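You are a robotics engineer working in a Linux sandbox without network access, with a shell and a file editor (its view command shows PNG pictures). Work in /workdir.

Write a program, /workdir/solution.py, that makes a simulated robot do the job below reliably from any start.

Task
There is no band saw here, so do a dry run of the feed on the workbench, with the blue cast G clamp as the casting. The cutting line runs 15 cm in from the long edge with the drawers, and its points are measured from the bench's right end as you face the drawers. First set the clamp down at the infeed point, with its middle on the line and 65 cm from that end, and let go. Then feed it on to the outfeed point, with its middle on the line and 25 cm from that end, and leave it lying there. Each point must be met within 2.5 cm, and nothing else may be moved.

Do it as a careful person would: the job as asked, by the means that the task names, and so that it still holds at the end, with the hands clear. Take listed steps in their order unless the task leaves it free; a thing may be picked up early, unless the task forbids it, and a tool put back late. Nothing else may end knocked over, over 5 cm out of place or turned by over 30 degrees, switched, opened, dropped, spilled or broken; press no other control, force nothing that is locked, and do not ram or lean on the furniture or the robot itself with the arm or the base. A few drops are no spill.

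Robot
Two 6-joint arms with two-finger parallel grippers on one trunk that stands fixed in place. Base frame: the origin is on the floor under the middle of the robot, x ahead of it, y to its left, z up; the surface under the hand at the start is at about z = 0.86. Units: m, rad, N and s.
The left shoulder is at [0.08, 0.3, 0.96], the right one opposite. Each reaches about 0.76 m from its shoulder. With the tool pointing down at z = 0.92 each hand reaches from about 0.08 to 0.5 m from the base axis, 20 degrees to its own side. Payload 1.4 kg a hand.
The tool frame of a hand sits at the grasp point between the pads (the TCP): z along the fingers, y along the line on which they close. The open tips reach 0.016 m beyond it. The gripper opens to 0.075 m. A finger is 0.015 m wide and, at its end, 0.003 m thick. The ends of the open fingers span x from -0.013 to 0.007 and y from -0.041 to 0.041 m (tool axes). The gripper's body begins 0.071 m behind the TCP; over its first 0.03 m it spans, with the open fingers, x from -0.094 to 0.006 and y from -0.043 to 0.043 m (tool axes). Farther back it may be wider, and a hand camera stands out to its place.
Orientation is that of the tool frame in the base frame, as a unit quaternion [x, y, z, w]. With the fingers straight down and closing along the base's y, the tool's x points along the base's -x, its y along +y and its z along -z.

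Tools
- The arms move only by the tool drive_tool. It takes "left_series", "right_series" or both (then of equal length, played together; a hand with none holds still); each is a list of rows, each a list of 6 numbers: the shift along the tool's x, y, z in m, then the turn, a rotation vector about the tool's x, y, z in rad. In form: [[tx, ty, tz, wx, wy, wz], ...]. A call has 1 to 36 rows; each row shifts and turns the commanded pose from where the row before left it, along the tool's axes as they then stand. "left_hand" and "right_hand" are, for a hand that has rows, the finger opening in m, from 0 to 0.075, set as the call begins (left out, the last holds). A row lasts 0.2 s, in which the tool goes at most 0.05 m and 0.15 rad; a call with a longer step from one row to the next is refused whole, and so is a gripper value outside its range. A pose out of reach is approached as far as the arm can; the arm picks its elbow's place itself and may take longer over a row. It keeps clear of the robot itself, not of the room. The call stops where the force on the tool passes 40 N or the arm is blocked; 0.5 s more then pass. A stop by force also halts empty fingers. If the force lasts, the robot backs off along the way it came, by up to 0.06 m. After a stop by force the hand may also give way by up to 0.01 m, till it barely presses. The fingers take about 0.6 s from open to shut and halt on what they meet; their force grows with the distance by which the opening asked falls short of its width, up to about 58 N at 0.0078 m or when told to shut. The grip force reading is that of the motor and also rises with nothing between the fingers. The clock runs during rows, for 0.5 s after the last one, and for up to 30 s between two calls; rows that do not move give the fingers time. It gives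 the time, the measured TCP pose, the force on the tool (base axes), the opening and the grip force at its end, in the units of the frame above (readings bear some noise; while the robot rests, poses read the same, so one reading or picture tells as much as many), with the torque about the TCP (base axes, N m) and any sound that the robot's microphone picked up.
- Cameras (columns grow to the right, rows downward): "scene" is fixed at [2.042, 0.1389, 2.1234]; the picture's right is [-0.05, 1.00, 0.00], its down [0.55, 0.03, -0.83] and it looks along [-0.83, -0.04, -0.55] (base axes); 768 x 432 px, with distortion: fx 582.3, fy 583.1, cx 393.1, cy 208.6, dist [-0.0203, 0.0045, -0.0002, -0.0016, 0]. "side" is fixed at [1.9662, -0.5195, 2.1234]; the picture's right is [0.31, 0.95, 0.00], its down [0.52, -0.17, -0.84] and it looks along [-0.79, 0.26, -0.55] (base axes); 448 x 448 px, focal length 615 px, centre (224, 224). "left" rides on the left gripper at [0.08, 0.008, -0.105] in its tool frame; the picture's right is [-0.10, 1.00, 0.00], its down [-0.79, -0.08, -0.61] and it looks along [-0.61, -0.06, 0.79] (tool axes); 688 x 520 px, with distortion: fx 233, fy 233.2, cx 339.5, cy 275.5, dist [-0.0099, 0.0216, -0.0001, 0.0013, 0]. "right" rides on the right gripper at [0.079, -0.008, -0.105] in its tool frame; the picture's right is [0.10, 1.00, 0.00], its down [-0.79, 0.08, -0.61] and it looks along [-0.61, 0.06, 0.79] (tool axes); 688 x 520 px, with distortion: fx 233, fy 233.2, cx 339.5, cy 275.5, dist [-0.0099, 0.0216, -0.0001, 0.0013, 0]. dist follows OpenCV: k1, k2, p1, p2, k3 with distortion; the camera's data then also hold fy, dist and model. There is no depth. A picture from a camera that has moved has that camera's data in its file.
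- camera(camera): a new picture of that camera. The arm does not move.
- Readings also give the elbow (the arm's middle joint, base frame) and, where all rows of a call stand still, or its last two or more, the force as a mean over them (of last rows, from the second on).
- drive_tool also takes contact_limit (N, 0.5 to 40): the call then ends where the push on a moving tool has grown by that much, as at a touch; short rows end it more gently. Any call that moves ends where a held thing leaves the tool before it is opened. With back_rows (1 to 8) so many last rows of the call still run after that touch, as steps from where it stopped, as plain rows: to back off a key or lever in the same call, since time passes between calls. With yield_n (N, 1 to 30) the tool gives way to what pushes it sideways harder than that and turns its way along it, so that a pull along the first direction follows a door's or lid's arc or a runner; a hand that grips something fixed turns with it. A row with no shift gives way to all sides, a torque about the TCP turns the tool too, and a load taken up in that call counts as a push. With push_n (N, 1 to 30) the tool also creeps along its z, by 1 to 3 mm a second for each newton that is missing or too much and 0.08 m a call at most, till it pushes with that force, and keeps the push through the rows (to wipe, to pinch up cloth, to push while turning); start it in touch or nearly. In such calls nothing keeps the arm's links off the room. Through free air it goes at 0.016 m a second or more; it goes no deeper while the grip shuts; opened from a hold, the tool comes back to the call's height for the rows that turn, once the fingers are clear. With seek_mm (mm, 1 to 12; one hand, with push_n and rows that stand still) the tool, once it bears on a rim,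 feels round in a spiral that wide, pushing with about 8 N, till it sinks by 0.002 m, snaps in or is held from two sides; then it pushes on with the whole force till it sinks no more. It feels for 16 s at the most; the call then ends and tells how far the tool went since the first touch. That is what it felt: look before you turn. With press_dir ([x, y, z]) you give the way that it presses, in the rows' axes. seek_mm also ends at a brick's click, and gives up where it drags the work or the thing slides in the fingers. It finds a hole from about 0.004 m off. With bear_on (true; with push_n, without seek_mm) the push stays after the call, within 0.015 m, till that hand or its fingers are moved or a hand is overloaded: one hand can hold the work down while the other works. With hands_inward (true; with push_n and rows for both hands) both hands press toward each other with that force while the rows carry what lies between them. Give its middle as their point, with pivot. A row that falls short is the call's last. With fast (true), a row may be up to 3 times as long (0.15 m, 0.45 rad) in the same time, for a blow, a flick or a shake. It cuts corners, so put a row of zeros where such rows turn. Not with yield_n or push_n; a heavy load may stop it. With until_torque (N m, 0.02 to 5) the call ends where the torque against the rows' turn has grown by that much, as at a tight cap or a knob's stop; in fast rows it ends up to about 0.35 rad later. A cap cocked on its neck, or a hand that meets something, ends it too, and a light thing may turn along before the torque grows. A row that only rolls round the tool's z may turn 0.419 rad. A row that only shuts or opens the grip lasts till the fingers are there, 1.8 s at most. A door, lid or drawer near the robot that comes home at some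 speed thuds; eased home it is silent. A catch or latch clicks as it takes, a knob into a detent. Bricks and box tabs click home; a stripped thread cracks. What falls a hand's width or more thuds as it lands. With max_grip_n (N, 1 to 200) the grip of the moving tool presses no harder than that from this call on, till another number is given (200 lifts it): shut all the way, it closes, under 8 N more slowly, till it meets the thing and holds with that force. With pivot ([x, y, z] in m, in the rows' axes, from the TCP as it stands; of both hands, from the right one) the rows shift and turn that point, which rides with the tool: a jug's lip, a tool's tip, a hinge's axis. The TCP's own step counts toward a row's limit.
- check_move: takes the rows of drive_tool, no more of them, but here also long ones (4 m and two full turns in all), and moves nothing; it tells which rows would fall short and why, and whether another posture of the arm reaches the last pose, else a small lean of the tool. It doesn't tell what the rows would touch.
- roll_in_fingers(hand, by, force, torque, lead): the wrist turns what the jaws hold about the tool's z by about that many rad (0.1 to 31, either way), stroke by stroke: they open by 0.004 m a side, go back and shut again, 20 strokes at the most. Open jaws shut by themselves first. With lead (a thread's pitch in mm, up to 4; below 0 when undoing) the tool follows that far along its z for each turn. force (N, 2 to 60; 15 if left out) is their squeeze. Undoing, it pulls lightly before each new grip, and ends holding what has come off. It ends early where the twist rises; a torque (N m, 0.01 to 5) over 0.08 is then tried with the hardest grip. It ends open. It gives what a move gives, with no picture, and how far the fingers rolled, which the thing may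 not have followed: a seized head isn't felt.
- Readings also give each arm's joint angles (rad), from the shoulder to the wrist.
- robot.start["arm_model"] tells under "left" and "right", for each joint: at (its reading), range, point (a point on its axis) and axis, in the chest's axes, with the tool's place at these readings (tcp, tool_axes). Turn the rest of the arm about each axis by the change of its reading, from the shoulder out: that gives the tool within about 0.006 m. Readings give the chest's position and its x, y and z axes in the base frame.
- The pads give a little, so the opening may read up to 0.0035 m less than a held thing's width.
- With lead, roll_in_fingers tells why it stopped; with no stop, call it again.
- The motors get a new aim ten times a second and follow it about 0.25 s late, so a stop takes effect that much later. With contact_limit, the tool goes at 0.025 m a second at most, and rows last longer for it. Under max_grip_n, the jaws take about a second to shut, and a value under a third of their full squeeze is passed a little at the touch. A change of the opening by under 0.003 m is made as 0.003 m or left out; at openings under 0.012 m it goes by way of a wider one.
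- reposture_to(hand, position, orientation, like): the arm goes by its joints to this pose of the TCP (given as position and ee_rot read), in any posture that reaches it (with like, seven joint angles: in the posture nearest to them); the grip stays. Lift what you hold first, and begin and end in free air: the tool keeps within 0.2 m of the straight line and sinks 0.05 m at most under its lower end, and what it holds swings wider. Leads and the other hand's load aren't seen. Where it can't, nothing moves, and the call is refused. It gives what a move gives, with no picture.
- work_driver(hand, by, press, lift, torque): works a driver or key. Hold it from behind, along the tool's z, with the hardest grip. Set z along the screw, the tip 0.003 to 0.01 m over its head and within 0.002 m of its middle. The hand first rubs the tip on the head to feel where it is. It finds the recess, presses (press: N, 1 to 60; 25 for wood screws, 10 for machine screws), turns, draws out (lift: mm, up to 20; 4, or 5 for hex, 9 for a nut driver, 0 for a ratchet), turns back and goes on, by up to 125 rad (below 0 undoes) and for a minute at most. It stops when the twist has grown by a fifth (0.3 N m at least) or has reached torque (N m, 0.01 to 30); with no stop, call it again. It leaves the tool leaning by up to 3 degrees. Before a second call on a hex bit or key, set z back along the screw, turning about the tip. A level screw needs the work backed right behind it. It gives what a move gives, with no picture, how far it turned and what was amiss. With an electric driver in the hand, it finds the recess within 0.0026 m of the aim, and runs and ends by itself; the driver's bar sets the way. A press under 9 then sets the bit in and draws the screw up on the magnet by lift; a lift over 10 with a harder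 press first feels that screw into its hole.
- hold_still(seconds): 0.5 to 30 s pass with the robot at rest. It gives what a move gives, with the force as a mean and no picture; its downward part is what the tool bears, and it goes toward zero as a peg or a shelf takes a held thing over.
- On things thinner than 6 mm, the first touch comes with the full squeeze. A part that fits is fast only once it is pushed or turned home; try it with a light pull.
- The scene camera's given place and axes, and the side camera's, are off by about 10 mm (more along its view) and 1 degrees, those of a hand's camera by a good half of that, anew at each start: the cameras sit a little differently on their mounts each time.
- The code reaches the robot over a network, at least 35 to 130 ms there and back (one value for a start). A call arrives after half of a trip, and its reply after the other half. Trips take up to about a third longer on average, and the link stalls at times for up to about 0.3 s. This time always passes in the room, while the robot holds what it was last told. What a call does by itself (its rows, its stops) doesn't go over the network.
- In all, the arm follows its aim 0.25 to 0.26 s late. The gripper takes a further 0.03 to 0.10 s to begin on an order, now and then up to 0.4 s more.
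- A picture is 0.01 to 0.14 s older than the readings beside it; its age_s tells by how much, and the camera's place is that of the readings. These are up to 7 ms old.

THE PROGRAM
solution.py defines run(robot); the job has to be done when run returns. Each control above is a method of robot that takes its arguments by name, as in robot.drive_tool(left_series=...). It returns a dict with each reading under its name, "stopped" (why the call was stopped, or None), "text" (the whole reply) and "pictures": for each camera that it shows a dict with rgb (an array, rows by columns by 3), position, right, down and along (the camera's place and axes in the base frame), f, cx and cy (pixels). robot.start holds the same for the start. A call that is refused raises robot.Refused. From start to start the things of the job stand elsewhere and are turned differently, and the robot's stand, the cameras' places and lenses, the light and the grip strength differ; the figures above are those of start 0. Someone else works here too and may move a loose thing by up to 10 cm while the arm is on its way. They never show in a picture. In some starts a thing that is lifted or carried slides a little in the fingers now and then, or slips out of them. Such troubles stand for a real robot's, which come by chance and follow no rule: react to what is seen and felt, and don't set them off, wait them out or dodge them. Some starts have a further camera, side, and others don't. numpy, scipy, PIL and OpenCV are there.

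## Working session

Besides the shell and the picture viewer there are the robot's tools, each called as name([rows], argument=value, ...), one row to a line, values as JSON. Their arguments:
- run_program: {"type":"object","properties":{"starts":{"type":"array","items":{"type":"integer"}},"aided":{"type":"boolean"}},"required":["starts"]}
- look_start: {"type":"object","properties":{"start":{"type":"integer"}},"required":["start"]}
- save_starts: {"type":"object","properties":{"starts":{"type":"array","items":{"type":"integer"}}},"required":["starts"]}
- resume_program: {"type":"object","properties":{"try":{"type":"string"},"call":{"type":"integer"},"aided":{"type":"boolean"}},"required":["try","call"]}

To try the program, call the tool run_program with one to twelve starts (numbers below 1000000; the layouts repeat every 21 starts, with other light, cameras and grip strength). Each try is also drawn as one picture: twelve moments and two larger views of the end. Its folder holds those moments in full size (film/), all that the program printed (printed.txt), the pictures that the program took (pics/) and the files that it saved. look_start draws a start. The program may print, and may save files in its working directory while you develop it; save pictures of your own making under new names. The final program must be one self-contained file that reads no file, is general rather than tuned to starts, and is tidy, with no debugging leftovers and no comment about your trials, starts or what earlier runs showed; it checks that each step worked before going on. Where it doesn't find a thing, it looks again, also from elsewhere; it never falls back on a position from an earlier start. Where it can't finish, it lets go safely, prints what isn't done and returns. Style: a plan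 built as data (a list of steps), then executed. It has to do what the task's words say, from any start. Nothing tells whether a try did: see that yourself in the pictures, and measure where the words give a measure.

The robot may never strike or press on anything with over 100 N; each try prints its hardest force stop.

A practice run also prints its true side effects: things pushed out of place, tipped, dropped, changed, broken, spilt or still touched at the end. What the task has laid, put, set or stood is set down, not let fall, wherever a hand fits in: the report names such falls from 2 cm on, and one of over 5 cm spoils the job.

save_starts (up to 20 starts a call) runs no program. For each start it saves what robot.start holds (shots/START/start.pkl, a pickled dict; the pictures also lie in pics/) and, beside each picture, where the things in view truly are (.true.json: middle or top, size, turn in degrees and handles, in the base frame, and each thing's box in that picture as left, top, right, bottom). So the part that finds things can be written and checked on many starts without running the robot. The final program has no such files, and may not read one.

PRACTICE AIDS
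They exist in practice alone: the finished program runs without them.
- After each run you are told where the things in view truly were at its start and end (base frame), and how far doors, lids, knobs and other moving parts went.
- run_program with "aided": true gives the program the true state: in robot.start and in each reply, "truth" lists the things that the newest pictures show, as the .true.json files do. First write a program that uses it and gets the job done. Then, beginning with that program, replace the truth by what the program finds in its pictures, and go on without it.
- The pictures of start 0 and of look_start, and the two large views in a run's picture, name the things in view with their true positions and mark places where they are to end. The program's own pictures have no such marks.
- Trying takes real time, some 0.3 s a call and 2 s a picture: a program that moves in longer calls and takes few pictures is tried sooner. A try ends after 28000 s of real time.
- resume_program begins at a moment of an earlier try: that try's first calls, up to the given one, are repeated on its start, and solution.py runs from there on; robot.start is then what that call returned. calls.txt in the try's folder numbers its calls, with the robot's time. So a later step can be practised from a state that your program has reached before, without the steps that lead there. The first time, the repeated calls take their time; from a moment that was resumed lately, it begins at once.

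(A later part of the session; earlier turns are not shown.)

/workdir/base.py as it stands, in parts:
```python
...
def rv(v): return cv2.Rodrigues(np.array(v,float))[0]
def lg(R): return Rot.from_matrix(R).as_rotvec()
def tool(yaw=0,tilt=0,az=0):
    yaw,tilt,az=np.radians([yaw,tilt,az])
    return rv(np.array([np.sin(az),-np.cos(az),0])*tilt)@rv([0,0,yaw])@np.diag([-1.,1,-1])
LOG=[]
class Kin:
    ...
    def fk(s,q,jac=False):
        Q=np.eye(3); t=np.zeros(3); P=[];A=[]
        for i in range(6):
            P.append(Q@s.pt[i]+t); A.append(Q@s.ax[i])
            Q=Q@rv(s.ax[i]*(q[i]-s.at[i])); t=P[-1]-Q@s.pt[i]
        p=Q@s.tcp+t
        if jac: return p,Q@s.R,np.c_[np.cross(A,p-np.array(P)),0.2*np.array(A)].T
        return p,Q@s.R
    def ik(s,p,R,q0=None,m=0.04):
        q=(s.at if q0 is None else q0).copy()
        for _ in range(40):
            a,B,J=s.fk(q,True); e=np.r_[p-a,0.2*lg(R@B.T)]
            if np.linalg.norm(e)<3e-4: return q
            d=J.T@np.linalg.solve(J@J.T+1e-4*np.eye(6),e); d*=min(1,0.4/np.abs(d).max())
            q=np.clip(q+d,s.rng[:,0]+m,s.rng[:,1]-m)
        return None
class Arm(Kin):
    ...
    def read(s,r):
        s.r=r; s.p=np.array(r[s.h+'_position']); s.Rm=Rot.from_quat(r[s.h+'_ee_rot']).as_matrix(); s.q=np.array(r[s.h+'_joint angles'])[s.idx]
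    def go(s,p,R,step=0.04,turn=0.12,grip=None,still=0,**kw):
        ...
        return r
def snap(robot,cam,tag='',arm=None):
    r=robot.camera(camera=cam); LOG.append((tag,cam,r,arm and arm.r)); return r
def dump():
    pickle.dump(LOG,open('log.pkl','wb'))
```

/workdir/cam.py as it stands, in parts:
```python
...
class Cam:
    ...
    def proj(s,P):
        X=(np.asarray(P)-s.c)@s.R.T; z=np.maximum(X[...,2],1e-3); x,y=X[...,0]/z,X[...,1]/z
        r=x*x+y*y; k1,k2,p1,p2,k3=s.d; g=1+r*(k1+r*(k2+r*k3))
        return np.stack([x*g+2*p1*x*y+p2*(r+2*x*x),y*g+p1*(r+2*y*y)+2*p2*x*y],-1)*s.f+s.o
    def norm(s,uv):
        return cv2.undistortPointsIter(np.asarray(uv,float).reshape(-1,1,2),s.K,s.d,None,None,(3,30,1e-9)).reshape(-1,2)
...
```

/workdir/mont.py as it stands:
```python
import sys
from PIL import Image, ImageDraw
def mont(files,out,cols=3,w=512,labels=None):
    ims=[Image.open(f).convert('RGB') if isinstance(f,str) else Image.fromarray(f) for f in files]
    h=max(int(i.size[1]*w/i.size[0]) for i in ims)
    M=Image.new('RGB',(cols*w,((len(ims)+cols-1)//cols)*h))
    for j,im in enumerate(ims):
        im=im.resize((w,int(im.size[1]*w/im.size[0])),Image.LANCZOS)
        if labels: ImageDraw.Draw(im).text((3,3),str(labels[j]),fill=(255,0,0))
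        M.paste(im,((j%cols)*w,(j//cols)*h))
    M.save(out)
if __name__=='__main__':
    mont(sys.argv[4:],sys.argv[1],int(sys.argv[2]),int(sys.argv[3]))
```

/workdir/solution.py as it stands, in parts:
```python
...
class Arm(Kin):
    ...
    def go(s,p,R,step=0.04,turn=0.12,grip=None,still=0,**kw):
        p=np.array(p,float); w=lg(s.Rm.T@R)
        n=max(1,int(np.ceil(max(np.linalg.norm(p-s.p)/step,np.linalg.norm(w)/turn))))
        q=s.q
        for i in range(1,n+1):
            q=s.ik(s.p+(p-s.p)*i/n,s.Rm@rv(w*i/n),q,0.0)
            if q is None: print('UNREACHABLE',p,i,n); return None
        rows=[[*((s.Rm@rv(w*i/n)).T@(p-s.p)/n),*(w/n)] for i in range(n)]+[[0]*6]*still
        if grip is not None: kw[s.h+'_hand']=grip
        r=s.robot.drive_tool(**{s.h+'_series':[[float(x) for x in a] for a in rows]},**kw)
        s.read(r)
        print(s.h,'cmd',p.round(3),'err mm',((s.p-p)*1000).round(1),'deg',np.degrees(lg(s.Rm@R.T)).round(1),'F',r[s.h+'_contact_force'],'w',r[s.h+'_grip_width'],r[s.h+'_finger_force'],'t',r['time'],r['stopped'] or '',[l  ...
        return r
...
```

View /workdir/a.png

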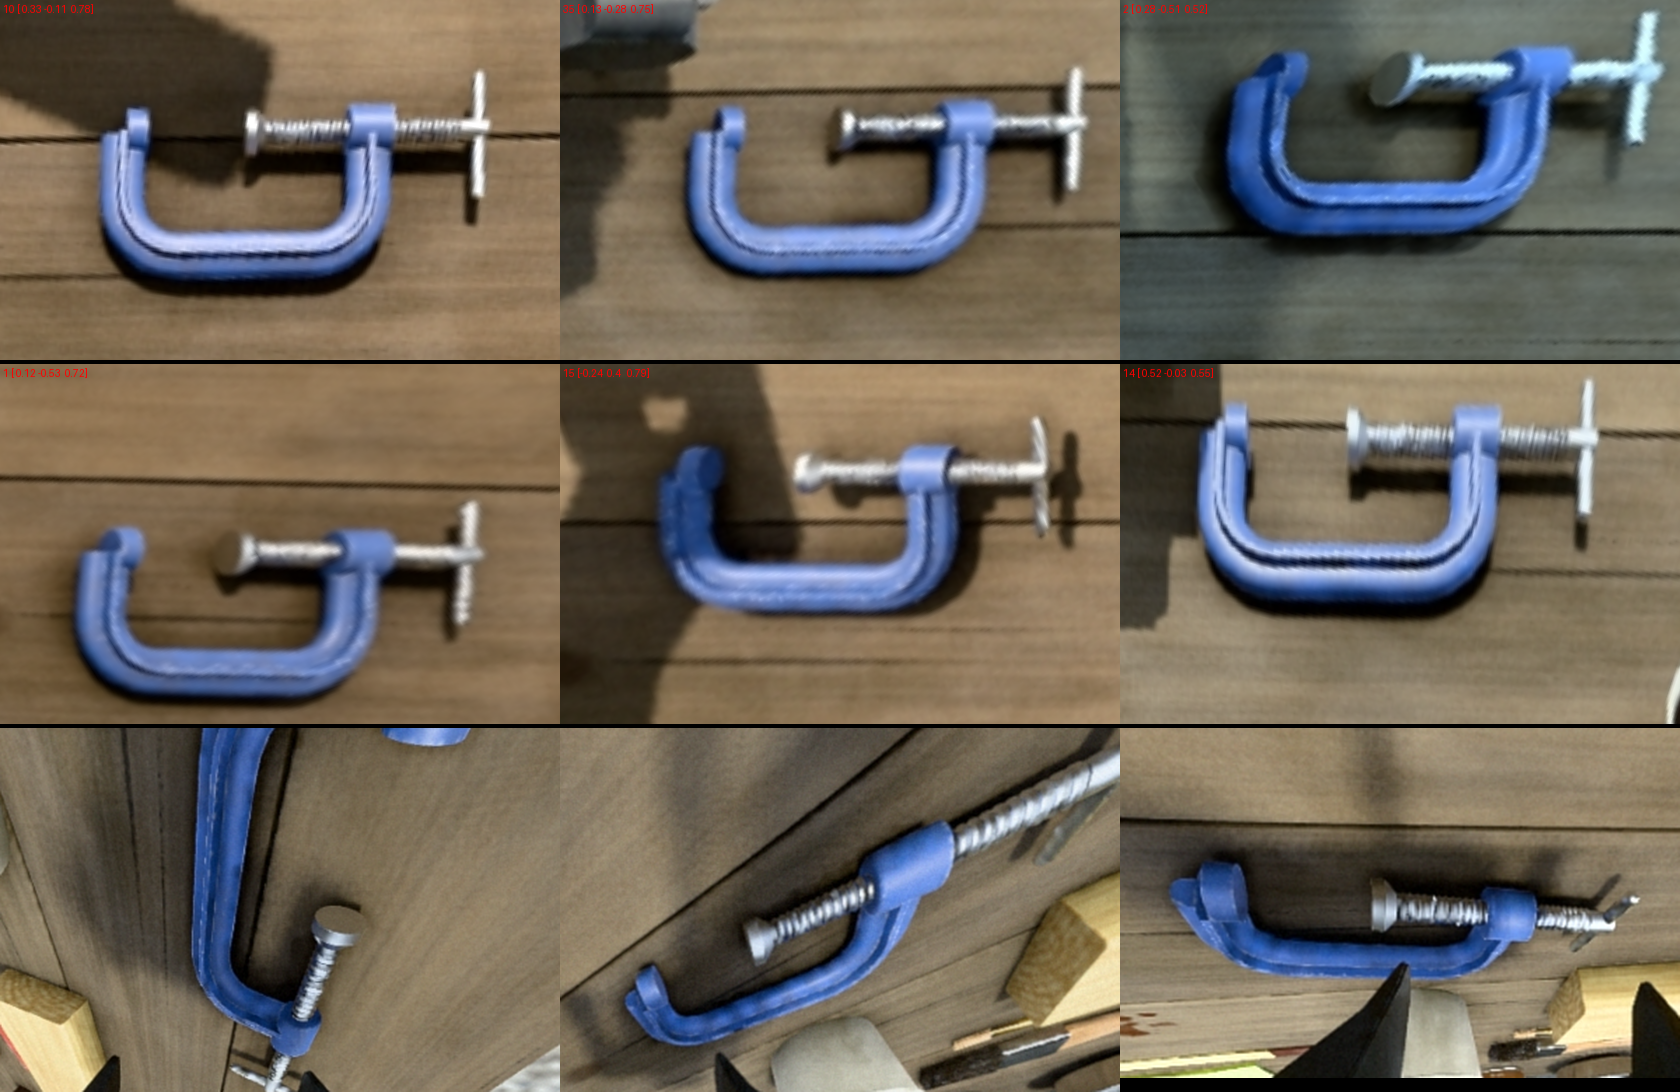

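```bash
cd /workdir; cat > posesearch.py <<'E'
from base import *; from cam import Cam
d=pickle.load(open('shots/0/start.pkl','rb')); K=Kin(d,'right'); C=Cam(d['pictures']['right'])
p0,R0=np.array(d['right_position']),Rot.from_quat(d['right_ee_rot']).as_matrix()
ct=R0.T@(C.c-p0); Rt=C.R@R0
poly=np.array([[330,230],[375,230],[500,370],[530,520],[170,520],[190,370]],np.float32)
def at(p,R):
    C.c=p+R@ct; C.R=Rt@R.T; return C
def margin(C,P):
    if (((P-C.c)@C.R[2])<0.05).any(): return -999
    uv=C.proj(P); m=np.minimum(np.minimum(uv[:,0],688-uv[:,0]),np.minimum(uv[:,1],520-uv[:,1]))
    return min(m.min(),min(-cv2.pointPolygonTest(poly,(float(a),float(b)),True) for a,b in uv))
rng=np.random.default_rng(0)
for x0,y0 in ((0.31,-0.38),(0.31,-0.48),(0.41,-0.38),(0.41,-0.43)):
    B=np.array([[0,0],[0.15,0],[0.3,0],[0.1,0.75],[0.2,0.75],[0.2,0.55],[0.2,0.35],[0.2,0.15],[0.0,0.4],[0.2,0.45]])
    P=np.c_[B+[x0,y0],np.full(len(B),0.86)]
    best=(-1e9,None)
    for it in range(6000):
        v=np.array([x0,y0+0.36,1.08,0,15,15])+rng.normal(size=6)*[.08,.1,.06,15,12,40] if it<2000 else best[1]+rng.normal(size=6)*np.array([.01,.01,.01,2,2,5])
        R=tool(*v[3:]); c=at(v[:3],R); m=margin(c,P); sc=min(m,35)+200*(c.c[0]-x0)
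        if sc>best[0] and K.ik(v[:3],R,None,0.08) is not None: best=(sc,v,m,c.c-[x0,y0,0.86])
    print(x0,y0,(best[1]-[x0,y0,0,0,0,0]).round(2),round(best[2]),best[3].round(2))
E
python3 posesearch.py
```

```text
0.31 -0.38 [ 5.000e-02  1.300e-01  1.090e+00 -6.470e+00  2.876e+01  5.618e+01] 35 [-0.05  0.09  0.3 ]
0.31 -0.48 [ 4.00e-02  1.60e-01  1.08e+00 -5.52e+00  2.51e+01  4.04e+01] 36 [-0.07  0.14  0.29]
0.41 -0.38 [ 4.000e-02  1.300e-01  1.080e+00 -4.480e+00  3.101e+01  5.314e+01] 35 [-0.07  0.09  0.28]
0.41 -0.43 [ 3.000e-02  1.700e-01  1.090e+00 -8.600e+00  2.629e+01  4.117e+01] 36 [-0.08  0.15  0.29]
```

```bash
cd /workdir; python3 - <<'E'
s=open('base.py').read()
s=s.replace("def snap(","""    def swing(s,p,R,grip=None):
        q=s.ik(np.array(p,float),R,s.q)
        if q is None: q=s.ik(np.array(p,float),R)
        if q is None: print('UNREACHABLE',p); return None
        for n in range(1,99):
            P=[s.fk(s.q+(q-s.q)*i/n) for i in range(n+1)]
            rows=[[*(A.T@(b-a)),*lg(A.T@B)] for (a,A),(b,B) in zip(P,P[1:])]
            if all(np.linalg.norm(r[:3])<0.045 and np.linalg.norm(r[3:])<0.14 for r in rows): break
        kw={} if grip is None else {s.h+'_hand':grip}
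        for k in range(0,n,36): r=s.robot.drive_tool(**{s.h+'_series':[[float(x) for x in a] for a in rows[k:k+36]]},**kw)
        s.read(r); print(s.h,'swing',np.round(p,3),'err',((s.p-p)*1000).round(1),np.degrees(lg(s.Rm@R.T)).round(1),'zmin',round(min(a[2] for a,_ in P),3),r['stopped'] or '')
        return r
def snap(""")
open('base.py','w').write(s)
E
cat base.py > solution.py; cat >> solution.py <<'E'
def thing(r,n):
    return next((t for t in r['truth'] if t['name']==n),None)
def run(robot):
    LOG.append(('start','',robot.start,robot.start))
    T={t['name']:t for t in robot.start['truth']}
    x0,y0=np.array(T['short perch rail']['centre'][:2])-[0.325,0.89]
    L,R=Arm(robot,'left'),Arm(robot,'right')
    R.go(R.p+[0,0,0.09],tool(0,5),grip=0.0)
    L.go(L.p+[0,0,0.09],tool(0,5))
    L.swing([0.3,0.48,0.99],tool(0,5,30))
    snap(robot,'scene','free')
    R.swing([0.47,-0.26,1.06],tool(90,32,-50)); snap(robot,'right','survey',R)
    R.swing([x0+0.04,y0+0.15,1.085],tool(-5,28,45)); snap(robot,'right','A',R)
    R.swing([x0,y0+0.33,1.07],tool(0,24,35)); snap(robot,'right','B',R)
    R.swing([0.3,-0.45,0.99],tool(0,5,-30))
    for tries in range(3):
        c=thing(snap(robot,'scene','pre'),'g clamp'); print('clamp',c['centre'],c['yaw'])
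        a=c['yaw']+90; Q=rv([0,0,np.radians(a)])
        g=np.array(c['centre'])+Q@[-0.024,0.005,0]; g[2]=0.879
        az=np.degrees(np.arctan2(g[1]-0.3,g[0]-0.06))
        t=next(t for t in range(0,50,5) if L.ik(g+[0,0,0.07],tool(a-90,t,az),None,0.08) is not None); print('tilt',t,az)
        O=tool(a-90,t,az)
        L.swing(g+[0,0,0.07],O,grip=0.05); L.go(g+[0,0,0.07],O); r=snap(robot,'left','hover',L)
        if thing(r,'g clamp')['centre']==c['centre']: break
    L.go(g+[0,0,0.035],O,step=0.015); snap(robot,'left','low',L)
    L.go(g,O,step=0.01); L.go(g,O); r=snap(robot,'left','down',L); print(thing(r,'g clamp'))
    L.go(L.p,L.Rm,grip=0.0,still=5); r=snap(robot,'left','shut',L); print(thing(r,'g clamp'))
    L.go(L.p+[0,0,0.03],L.Rm,step=0.01,still=2); r=snap(robot,'left','lifted',L); print(thing(r,'g clamp'))
    snap(robot,'scene','lifted')
    G=np.array([x0+0.15-0.024,y0+0.655,0.879]); O=rv([0,0,-np.radians(a)])@O
    L.go(G+[0,0,0.03],O,step=0.03); L.go(G+[0,0,0.03],O); r=snap(robot,'left','carried',L); print(thing(r,'g clamp'))
    L.go(G,O,step=0.008);L.go(G,O); r=snap(robot,'left','placed',L); print(thing(r,'g clamp'))
    L.go(L.p,L.Rm,grip=0.05,still=3)
    L.go(G+[0,0,0.07],O,step=0.02); r=snap(robot,'left','after',L); print(thing(r,'g clamp'),'goal',x0+.15,y0+.65)
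    L.swing([0.3,0.48,0.99],tool(-30,5,30))
    snap(robot,'scene','in')
    R.swing([x0+0.04,y0+0.15,1.085],tool(-5,28,45)); snap(robot,'right','A',R)
    R.swing([x0,y0+0.33,1.07],tool(0,24,35)); snap(robot,'right','B',R)
    dump()
E
```

```text
(no output)
```

run_program(starts=[1,7], aided=true)

```text
start 1: the program ran to its end; ended at 42 s after 40 calls; force stops 0; side effects: none; picture: runs/006_start1/film.png
truly, at the start (base frame, m): g clamp middle [0.624, 0.059, 0.873], turned -90.0 degrees; workbench top [0.795, 0.42, 0.86], turned -90.0 degrees; middle bench drawer middle [0.616, 0.42, 0.73], slid to 0.0 (shut 0.0, open 0.33); open stain tin middle [0.75, -0.29, 0.918], turned -90.0 degrees; right bench drawer middle [0.616, -0.04, 0.73], slid to 0.0 (shut 0.0, open 0.33); short perch rail middle [0.735, 0.51, 0.879], turned -89.0 degrees; stain cup middle [0.76, 0.08, 0.896], turned -90.0 degrees
truly, at the end (base frame, m): g clamp middle [0.565, 0.272, 0.873], turned -87.0 degrees; workbench top [0.795, 0.42, 0.86], turned -90.0 degrees; right bench drawer middle [0.616, -0.04, 0.73], slid to 0.0 (shut 0.0, open 0.33); middle bench drawer middle [0.616, 0.42, 0.73], slid to 0.0 (shut 0.0, open 0.33); stain cup middle [0.76, 0.08, 0.896], turned -90.0 degrees; short perch rail middle [0.735, 0.51, 0.879], turned -89.0 degrees
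truly, parts that move: middle bench drawer slides from 0 (shut) to 330 (open) mm: 0 at the start, 0 to 0 on the way, 0 at the end; right bench drawer slides from 0 (shut) to 330 (open) mm: 0 at the start, 0 to 0 on the way, 0 at the end
1.6] w 0.05 0.1 t 21.2  
left cmd [0.6   0.064 0.879] err mm [ 2.1 -0.9  8.7] deg [-0.2 -0.6 -0.2] F [8.4, -5.2, 4.6] w 0.05 0.1 t 22.5  
left cmd [0.6   0.064 0.879] err mm [ 1.4 -0.8  8. ] deg [-0.3 -1.2  0.1] F [-6.4, 2.7, 2.0] w 0.05 0.0 t 23.5  
{'name': 'g clamp', 'centre': [0.624, 0.059, 0.873], 'size': [0.194, 0.099, 0.027], 'yaw': -90.0, 'tilt': 0, 'foot_top_z': [0.86, 0.887], 'handles': [[0.662, 0.034, 0.87]]}
left cmd [0.601 0.063 0.887] err mm [-0.7  0.1 -0.7] deg [ 0.2  0.2 -0.3] F [-3.2, 0.2, 1.7] w 0.0103 59.1 t 25.7  
{'name': 'g clamp', 'centre': [0.626, 0.06, 0.874], 'size': [0.194, 0.099, 0.027], 'yaw': -88.0, 'tilt': 3, 'foot_top_z': [0.856, 0.892], 'handles': [[0.665, 0.037, 0.869]]}
left cmd [0.601 0.063 0.916] err mm [ -9.9   4.8 -23.9] deg [0.9 3.4 0.1] F [-7.5, 4.4, -4.2] w 0.0103 59.0 t 27.6  
{'name': 'g clamp', 'centre': [0.615, 0.065, 0.877], 'size': [0.194, 0.099, 0.027], 'yaw': -88.0, 'tilt': 6, 'foot_top_z': [0.858, 0.896], 'handles': [[0.654, 0.042, 0.87]]}
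left cmd [0.536 0.275 0.909] err mm [ -9.3  -1.7 -19.3] deg [-0.7  3.4  0.6] F [7.1, -1.8, -4.8] w 0.0103 58.7 t 29.9  
left cmd [0.536 0.275 0.909] err mm [-7.6  0.7 -6.7] deg [-0.2  1.8  0.5] F [1.6, -0.3, -7.6] w 0.0103 58.9 t 30.7  
{'name': 'g clamp', 'centre': [0.553, 0.273, 0.889], 'size': [0.194, 0.099, 0.027], 'yaw': -87.0, 'tilt': 5, 'foot_top_z': [0.868, 0.909], 'handles': [[0.592, 0.251, 0.883]]}
left cmd [0.536 0.275 0.879] err mm [ 2.7 -0.1 12.9] deg [ 0.1 -1.1 -0.1] F [-1.0, -0.2, -2.7] w 0.0103 58.9 t 32.1  
left cmd [0.536 0.275 0.879] err mm [4.4 0.  5.6] deg [-0.  -1.3 -0. ] F [-0.5, 0.0, -1.5] w 0.0103 58.8 t 32.9  
{'name': 'g clamp', 'centre': [0.566, 0.273, 0.874], 'size': [0.194, 0.099, 0.027], 'yaw': -87.0, 'tilt': 2, 'foot_top_z': [0.857, 0.891], 'handles': [[0.605, 0.25, 0.869]]}
left cmd [0.54  0.275 0.885] err mm [14.1 -1.  10.1] deg [ 0.  -3.5 -0.5] F [-0.2, 0.1, -1.3] w 0.0502 0.2 t 34.6  
left cmd [0.536 0.275 0.949] err mm [ 2.9  0.1 -0.4] deg [ 0.3 -1.1 -0.2] F [-1.7, 1.1, -2.4] w 0.0502 0.0 t 35.8  
{'name': 'g clamp', 'centre': [0.565, 0.272, 0.873], 'size': [0.194, 0.099, 0.027], 'yaw': -87.0, 'tilt': 0, 'foot_top_z': [0.86, 0.887], 'handles': [[0.605, 0.25, 0.87]]} goal 0.5599999999999999 0.27
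left swing [0.3  0.48 0.99] err [ 3.8 -0.7  3.2] [-0.3 -1.1 -0.6] zmin 0.948 
right swing [ 0.45  -0.23   1.085] err [-3.4 -2.7  2.1] [-0.6 -0.6  0.4] zmin 0.988 
right swing [ 0.41 -0.05  1.07] err [-1.2 -0.2  3.2] [ 0.4  0.6 -0.1] zmin 1.07

start 7: the program ran to its end; ended at 42 s after 40 calls; force stops 0; side effects: none; picture: runs/006_start7/film.png
truly, at the start (base frame, m): g clamp middle [0.37, -0.015, 0.873], turned -90.0 degrees; middle bench drawer middle [0.516, 0.37, 0.73], slid to 0.0 (shut 0.0, open 0.33); open stain tin middle [0.65, -0.34, 0.918], turned -90.0 degrees; short perch rail middle [0.635, 0.46, 0.879], turned -89.0 degrees; right bench drawer middle [0.516, -0.09, 0.73], slid to 0.0 (shut 0.0, open 0.33); red brush middle [0.75, 0.23, 0.865], turned -86.0 degrees; stain cup middle [0.66, 0.03, 0.896], turned -90.0 degrees; stirring stick middle [0.755, -0.155, 0.862], turned 0.0 degrees; sanding block middle [0.785, 0.47, 0.875], turned -96.0 degrees; wide paint brush middle [0.815, 0.22, 0.868], turned -87.0 degrees
truly, at the end (base frame, m): g clamp middle [0.459, 0.221, 0.873], turned -91.0 degrees; short perch rail middle [0.635, 0.46, 0.879], turned -89.0 degrees; middle bench drawer middle [0.516, 0.37, 0.73], slid to 0.0 (shut 0.0, open 0.33); right bench drawer middle [0.516, -0.09, 0.73], slid to 0.0 (shut 0.0, open 0.33); stain cup middle [0.66, 0.03, 0.896], turned -90.0 degrees
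truly, parts that move: middle bench drawer slides from 0 (shut) to 330 (open) mm: 0 at the start, 0 to 0 on the way, 0 at the end; right bench drawer slides from 0 (shut) to 330 (open) mm: 0 at the start, 0 to 0 on the way, 0 at the end
20.9  
left cmd [ 0.346 -0.01   0.879] err mm [ 0.6  0.4 -0.1] deg [-0.1 -0.1 -0.1] F [-0.8, -1.0, 2.8] w 0.05 0.0 t 22.4  
left cmd [ 0.346 -0.01   0.879] err mm [ 0.4  0.3 -0.1] deg [-0.1 -0.1 -0.1] F [-3.1, 2.7, 1.4] w 0.05 0.1 t 23.2  
{'name': 'g clamp', 'centre': [0.37, -0.015, 0.873], 'size': [0.194, 0.099, 0.027], 'yaw': -90.0, 'tilt': 0, 'foot_top_z': [0.86, 0.887], 'handles': [[0.408, -0.04, 0.87]]}
left cmd [ 0.346 -0.01   0.879] err mm [1.2 2.  0.2] deg [ 0.7 -0.4  0.1] F [-2.9, 2.7, 0.9] w 0.0104 51.0 t 25.3  
{'name': 'g clamp', 'centre': [0.369, -0.017, 0.873], 'size': [0.194, 0.099, 0.027], 'yaw': -91.0, 'tilt': 0, 'foot_top_z': [0.86, 0.887], 'handles': [[0.407, -0.042, 0.87]]}
left cmd [ 0.348 -0.008  0.909] err mm [ -6.3   2.8 -13.8] deg [ 1.1  2.2 -0.1] F [-4.2, 6.3, -5.0] w 0.0104 50.9 t 27.2  
{'name': 'g clamp', 'centre': [0.363, -0.014, 0.887], 'size': [0.194, 0.099, 0.027], 'yaw': -91.0, 'tilt': 3, 'foot_top_z': [0.87, 0.905], 'handles': [[0.401, -0.039, 0.881]]}
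left cmd [0.436 0.225 0.909] err mm [ -4.1  -3.4 -10.3] deg [-0.3  2.4  0.6] F [8.3, -3.4, -4.5] w 0.0104 50.9 t 29.8  
left cmd [0.436 0.225 0.909] err mm [-1.7 -2.3  0.5] deg [-0.6  0.4 -0.3] F [2.9, -1.9, -5.2] w 0.0104 51.1 t 30.6  
{'name': 'g clamp', 'centre': [0.456, 0.217, 0.905], 'size': [0.194, 0.099, 0.027], 'yaw': -91.0, 'tilt': 2, 'foot_top_z': [0.89, 0.92], 'handles': [[0.494, 0.192, 0.9]]}
left cmd [0.436 0.225 0.879] err mm [0.2 0.1 9.5] deg [-0.7 -1.  -0.2] F [-0.1, -0.7, -3.3] w 0.0104 51.2 t 32.1  
left cmd [0.436 0.225 0.879] err mm [ 0.3  1.  -0.4] deg [ 0.1 -0.   0.1] F [-0.8, 0.2, -3.3] w 0.0104 51.0 t 32.9  
{'name': 'g clamp', 'centre': [0.458, 0.221, 0.875], 'size': [0.194, 0.099, 0.027], 'yaw': -91.0, 'tilt': 1, 'foot_top_z': [0.86, 0.89], 'handles': [[0.496, 0.196, 0.871]]}
left cmd [0.436 0.226 0.879] err mm [5.9 0.7 0.8] deg [ 0.4 -1.4 -0. ] F [-0.9, 0.8, -1.3] w 0.0497 0.1 t 34.6  
left cmd [0.436 0.225 0.949] err mm [4.2 0.7 0.1] deg [ 0.4 -1.1 -0. ] F [0.2, 0.5, -1.4] w 0.0497 0.0 t 36.0  
{'name': 'g clamp', 'centre': [0.459, 0.221, 0.873], 'size': [0.194, 0.099, 0.027], 'yaw': -91.0, 'tilt': 0, 'foot_top_z': [0.86, 0.887], 'handles': [[0.497, 0.196, 0.87]]} goal 0.45999999999999996 0.22000000000000003
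left swing [0.3  0.48 0.99] err [2.  1.7 2. ] [-0.1 -0.8  0. ] zmin 0.949 
right swing [ 0.35  -0.28   1.085] err [-0.4 -4.1 -8.8] [ 0.3  1.3 -0.3] zmin 0.991 
right swing [ 0.31 -0.1   1.07] err [-2.6  3.1  6. ] [-0.   0.1  0.7] zmin 1.07
```

```bash
cd /workdir; cat > showlog.py <<'E'
import pickle,sys
from mont import mont
ims=[];lab=[]
tags=sys.argv[1].split(',')
for run in sys.argv[2:]:
    L=pickle.load(open(f'runs/{run}/log.pkl','rb'))
    for i,(tag,cam,r,a) in enumerate(L[1:],1):
        if tag in tags or tags==['all']: ims.append(r['pictures'][cam]['rgb']); lab.append(f'{run} {i} {tag}')
mont(ims,'a.png',4,450,lab)
E
python3 showlog.py survey,A,B,hover,low,down 006_start1 007_start7 2>/dev/null || python3 showlog.py survey,A,B,hover,low,down $(ls runs | tail -2); ls runs
```

```text
003_start1
004_start0
005_start0
006_start1
006_start7
```

View /workdir/a.png

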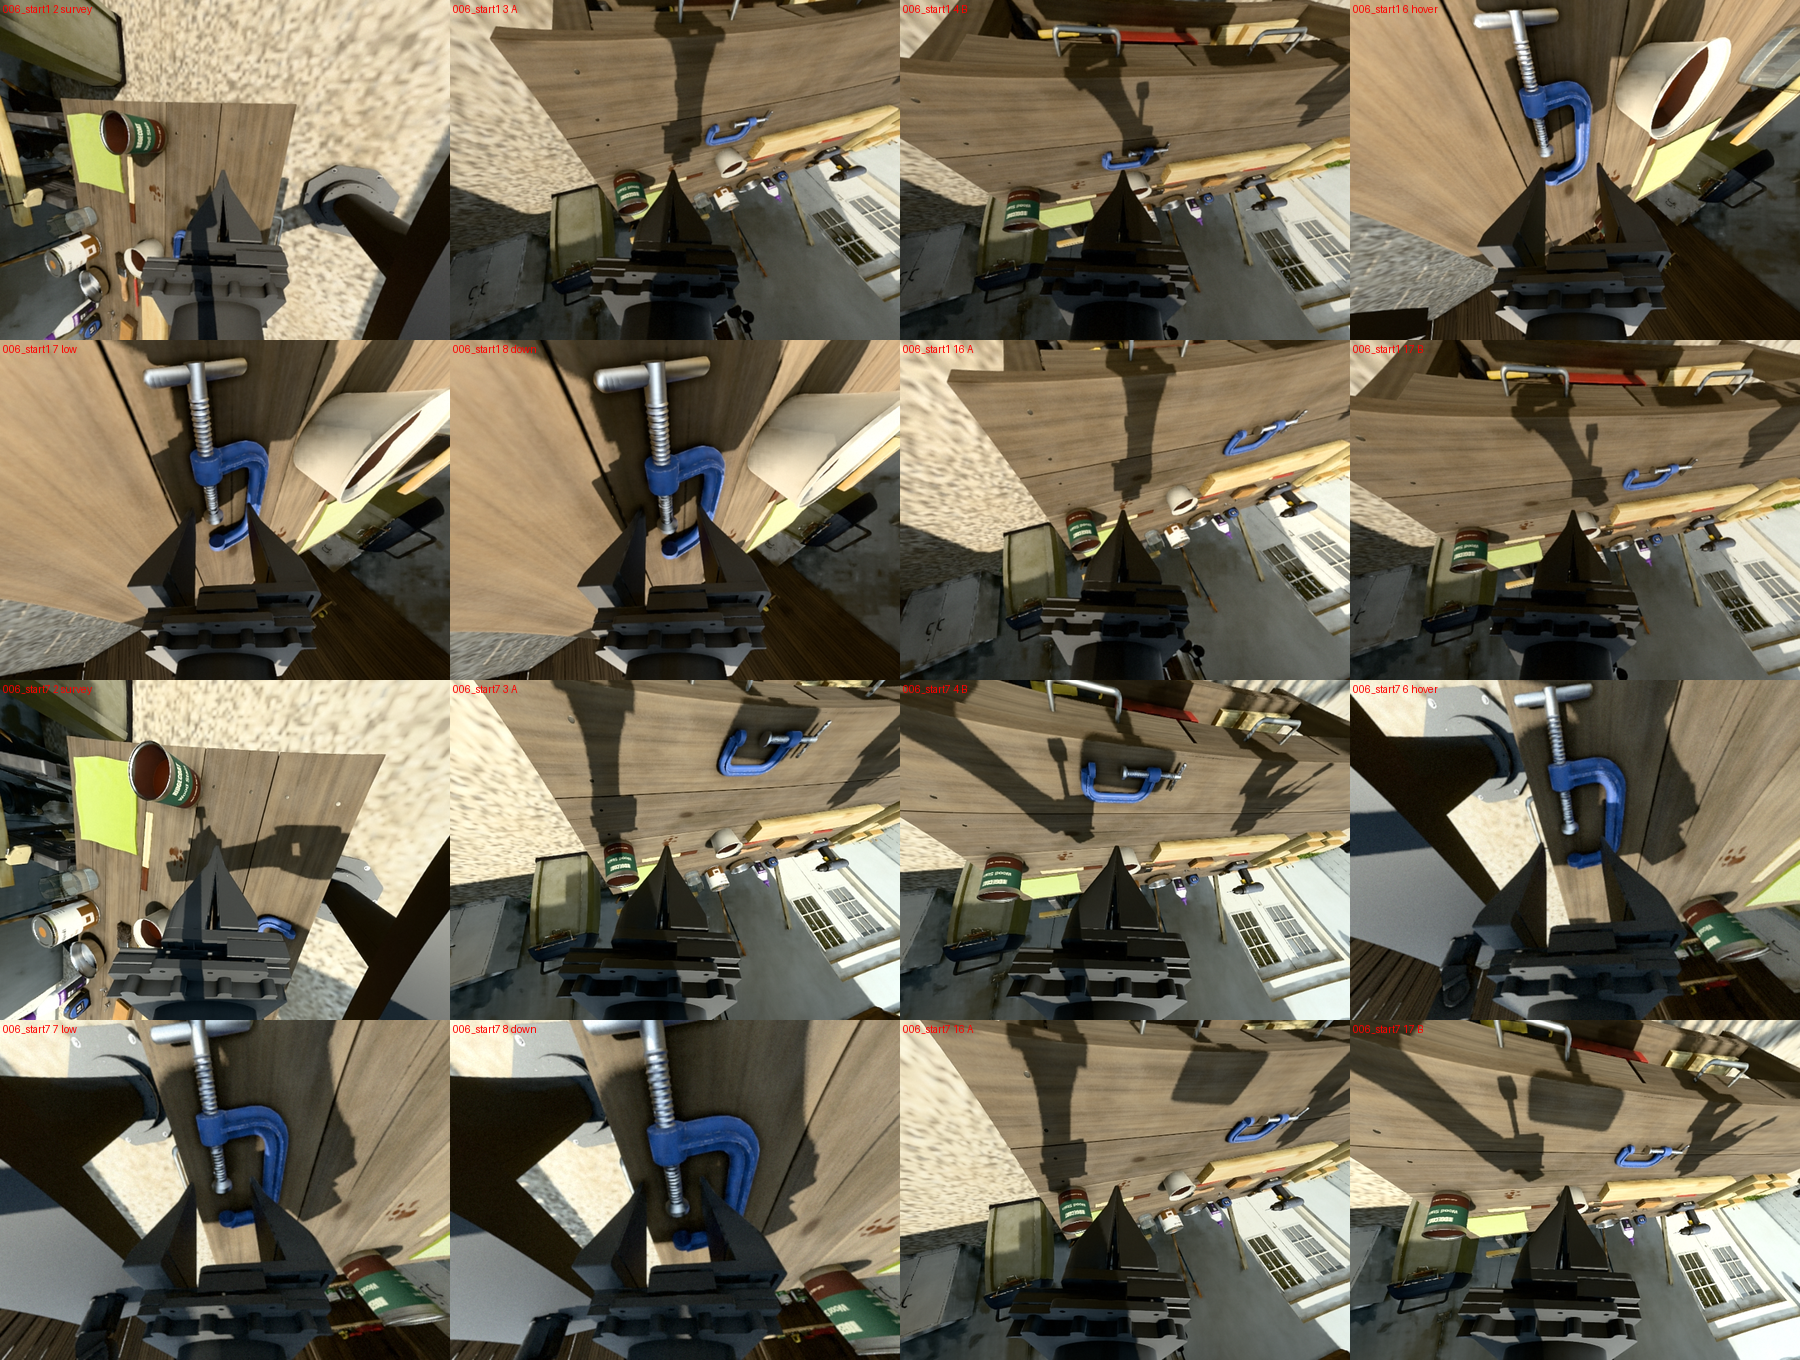

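```bash
cd /workdir; python3 - <<'E'
s=open('solution.py').read()
s=s.replace("def run(robot):","def run(robot):\n    try: run2(robot)\n    except Exception as e: print('EXC',repr(e))\n    dump()\ndef run2(robot):")
s=s.replace("    snap(robot,'scene','free')\n","    snap(robot,'scene','free')\n    print(list(robot.start['pictures']))\n")
s=s.replace("    x0,y0=np.array(T['short perch rail']['centre'][:2])-[0.325,0.89]","    x0,y0=np.array(T['short perch rail']['centre'][:2])-[0.325,0.89] if 'short perch rail' in T else np.array(T['stain cup']['centre'][:2])-[0.35,0.46]")
s=s.replace("        print(s.h,'cmd'","        if 0: print(s.h,'cmd'").replace("s.read(r); print(s.h,'swing'","s.read(r)\n        if 0: print(s.h,'swing'")
s=s.replace("; print(thing(r,'g clamp'))","; print([thing(r,'g clamp')[k] for k in ('centre','yaw','tilt')],L.p)")
open('solution.py','w').write(s)
E
```

```text
(no output)
```

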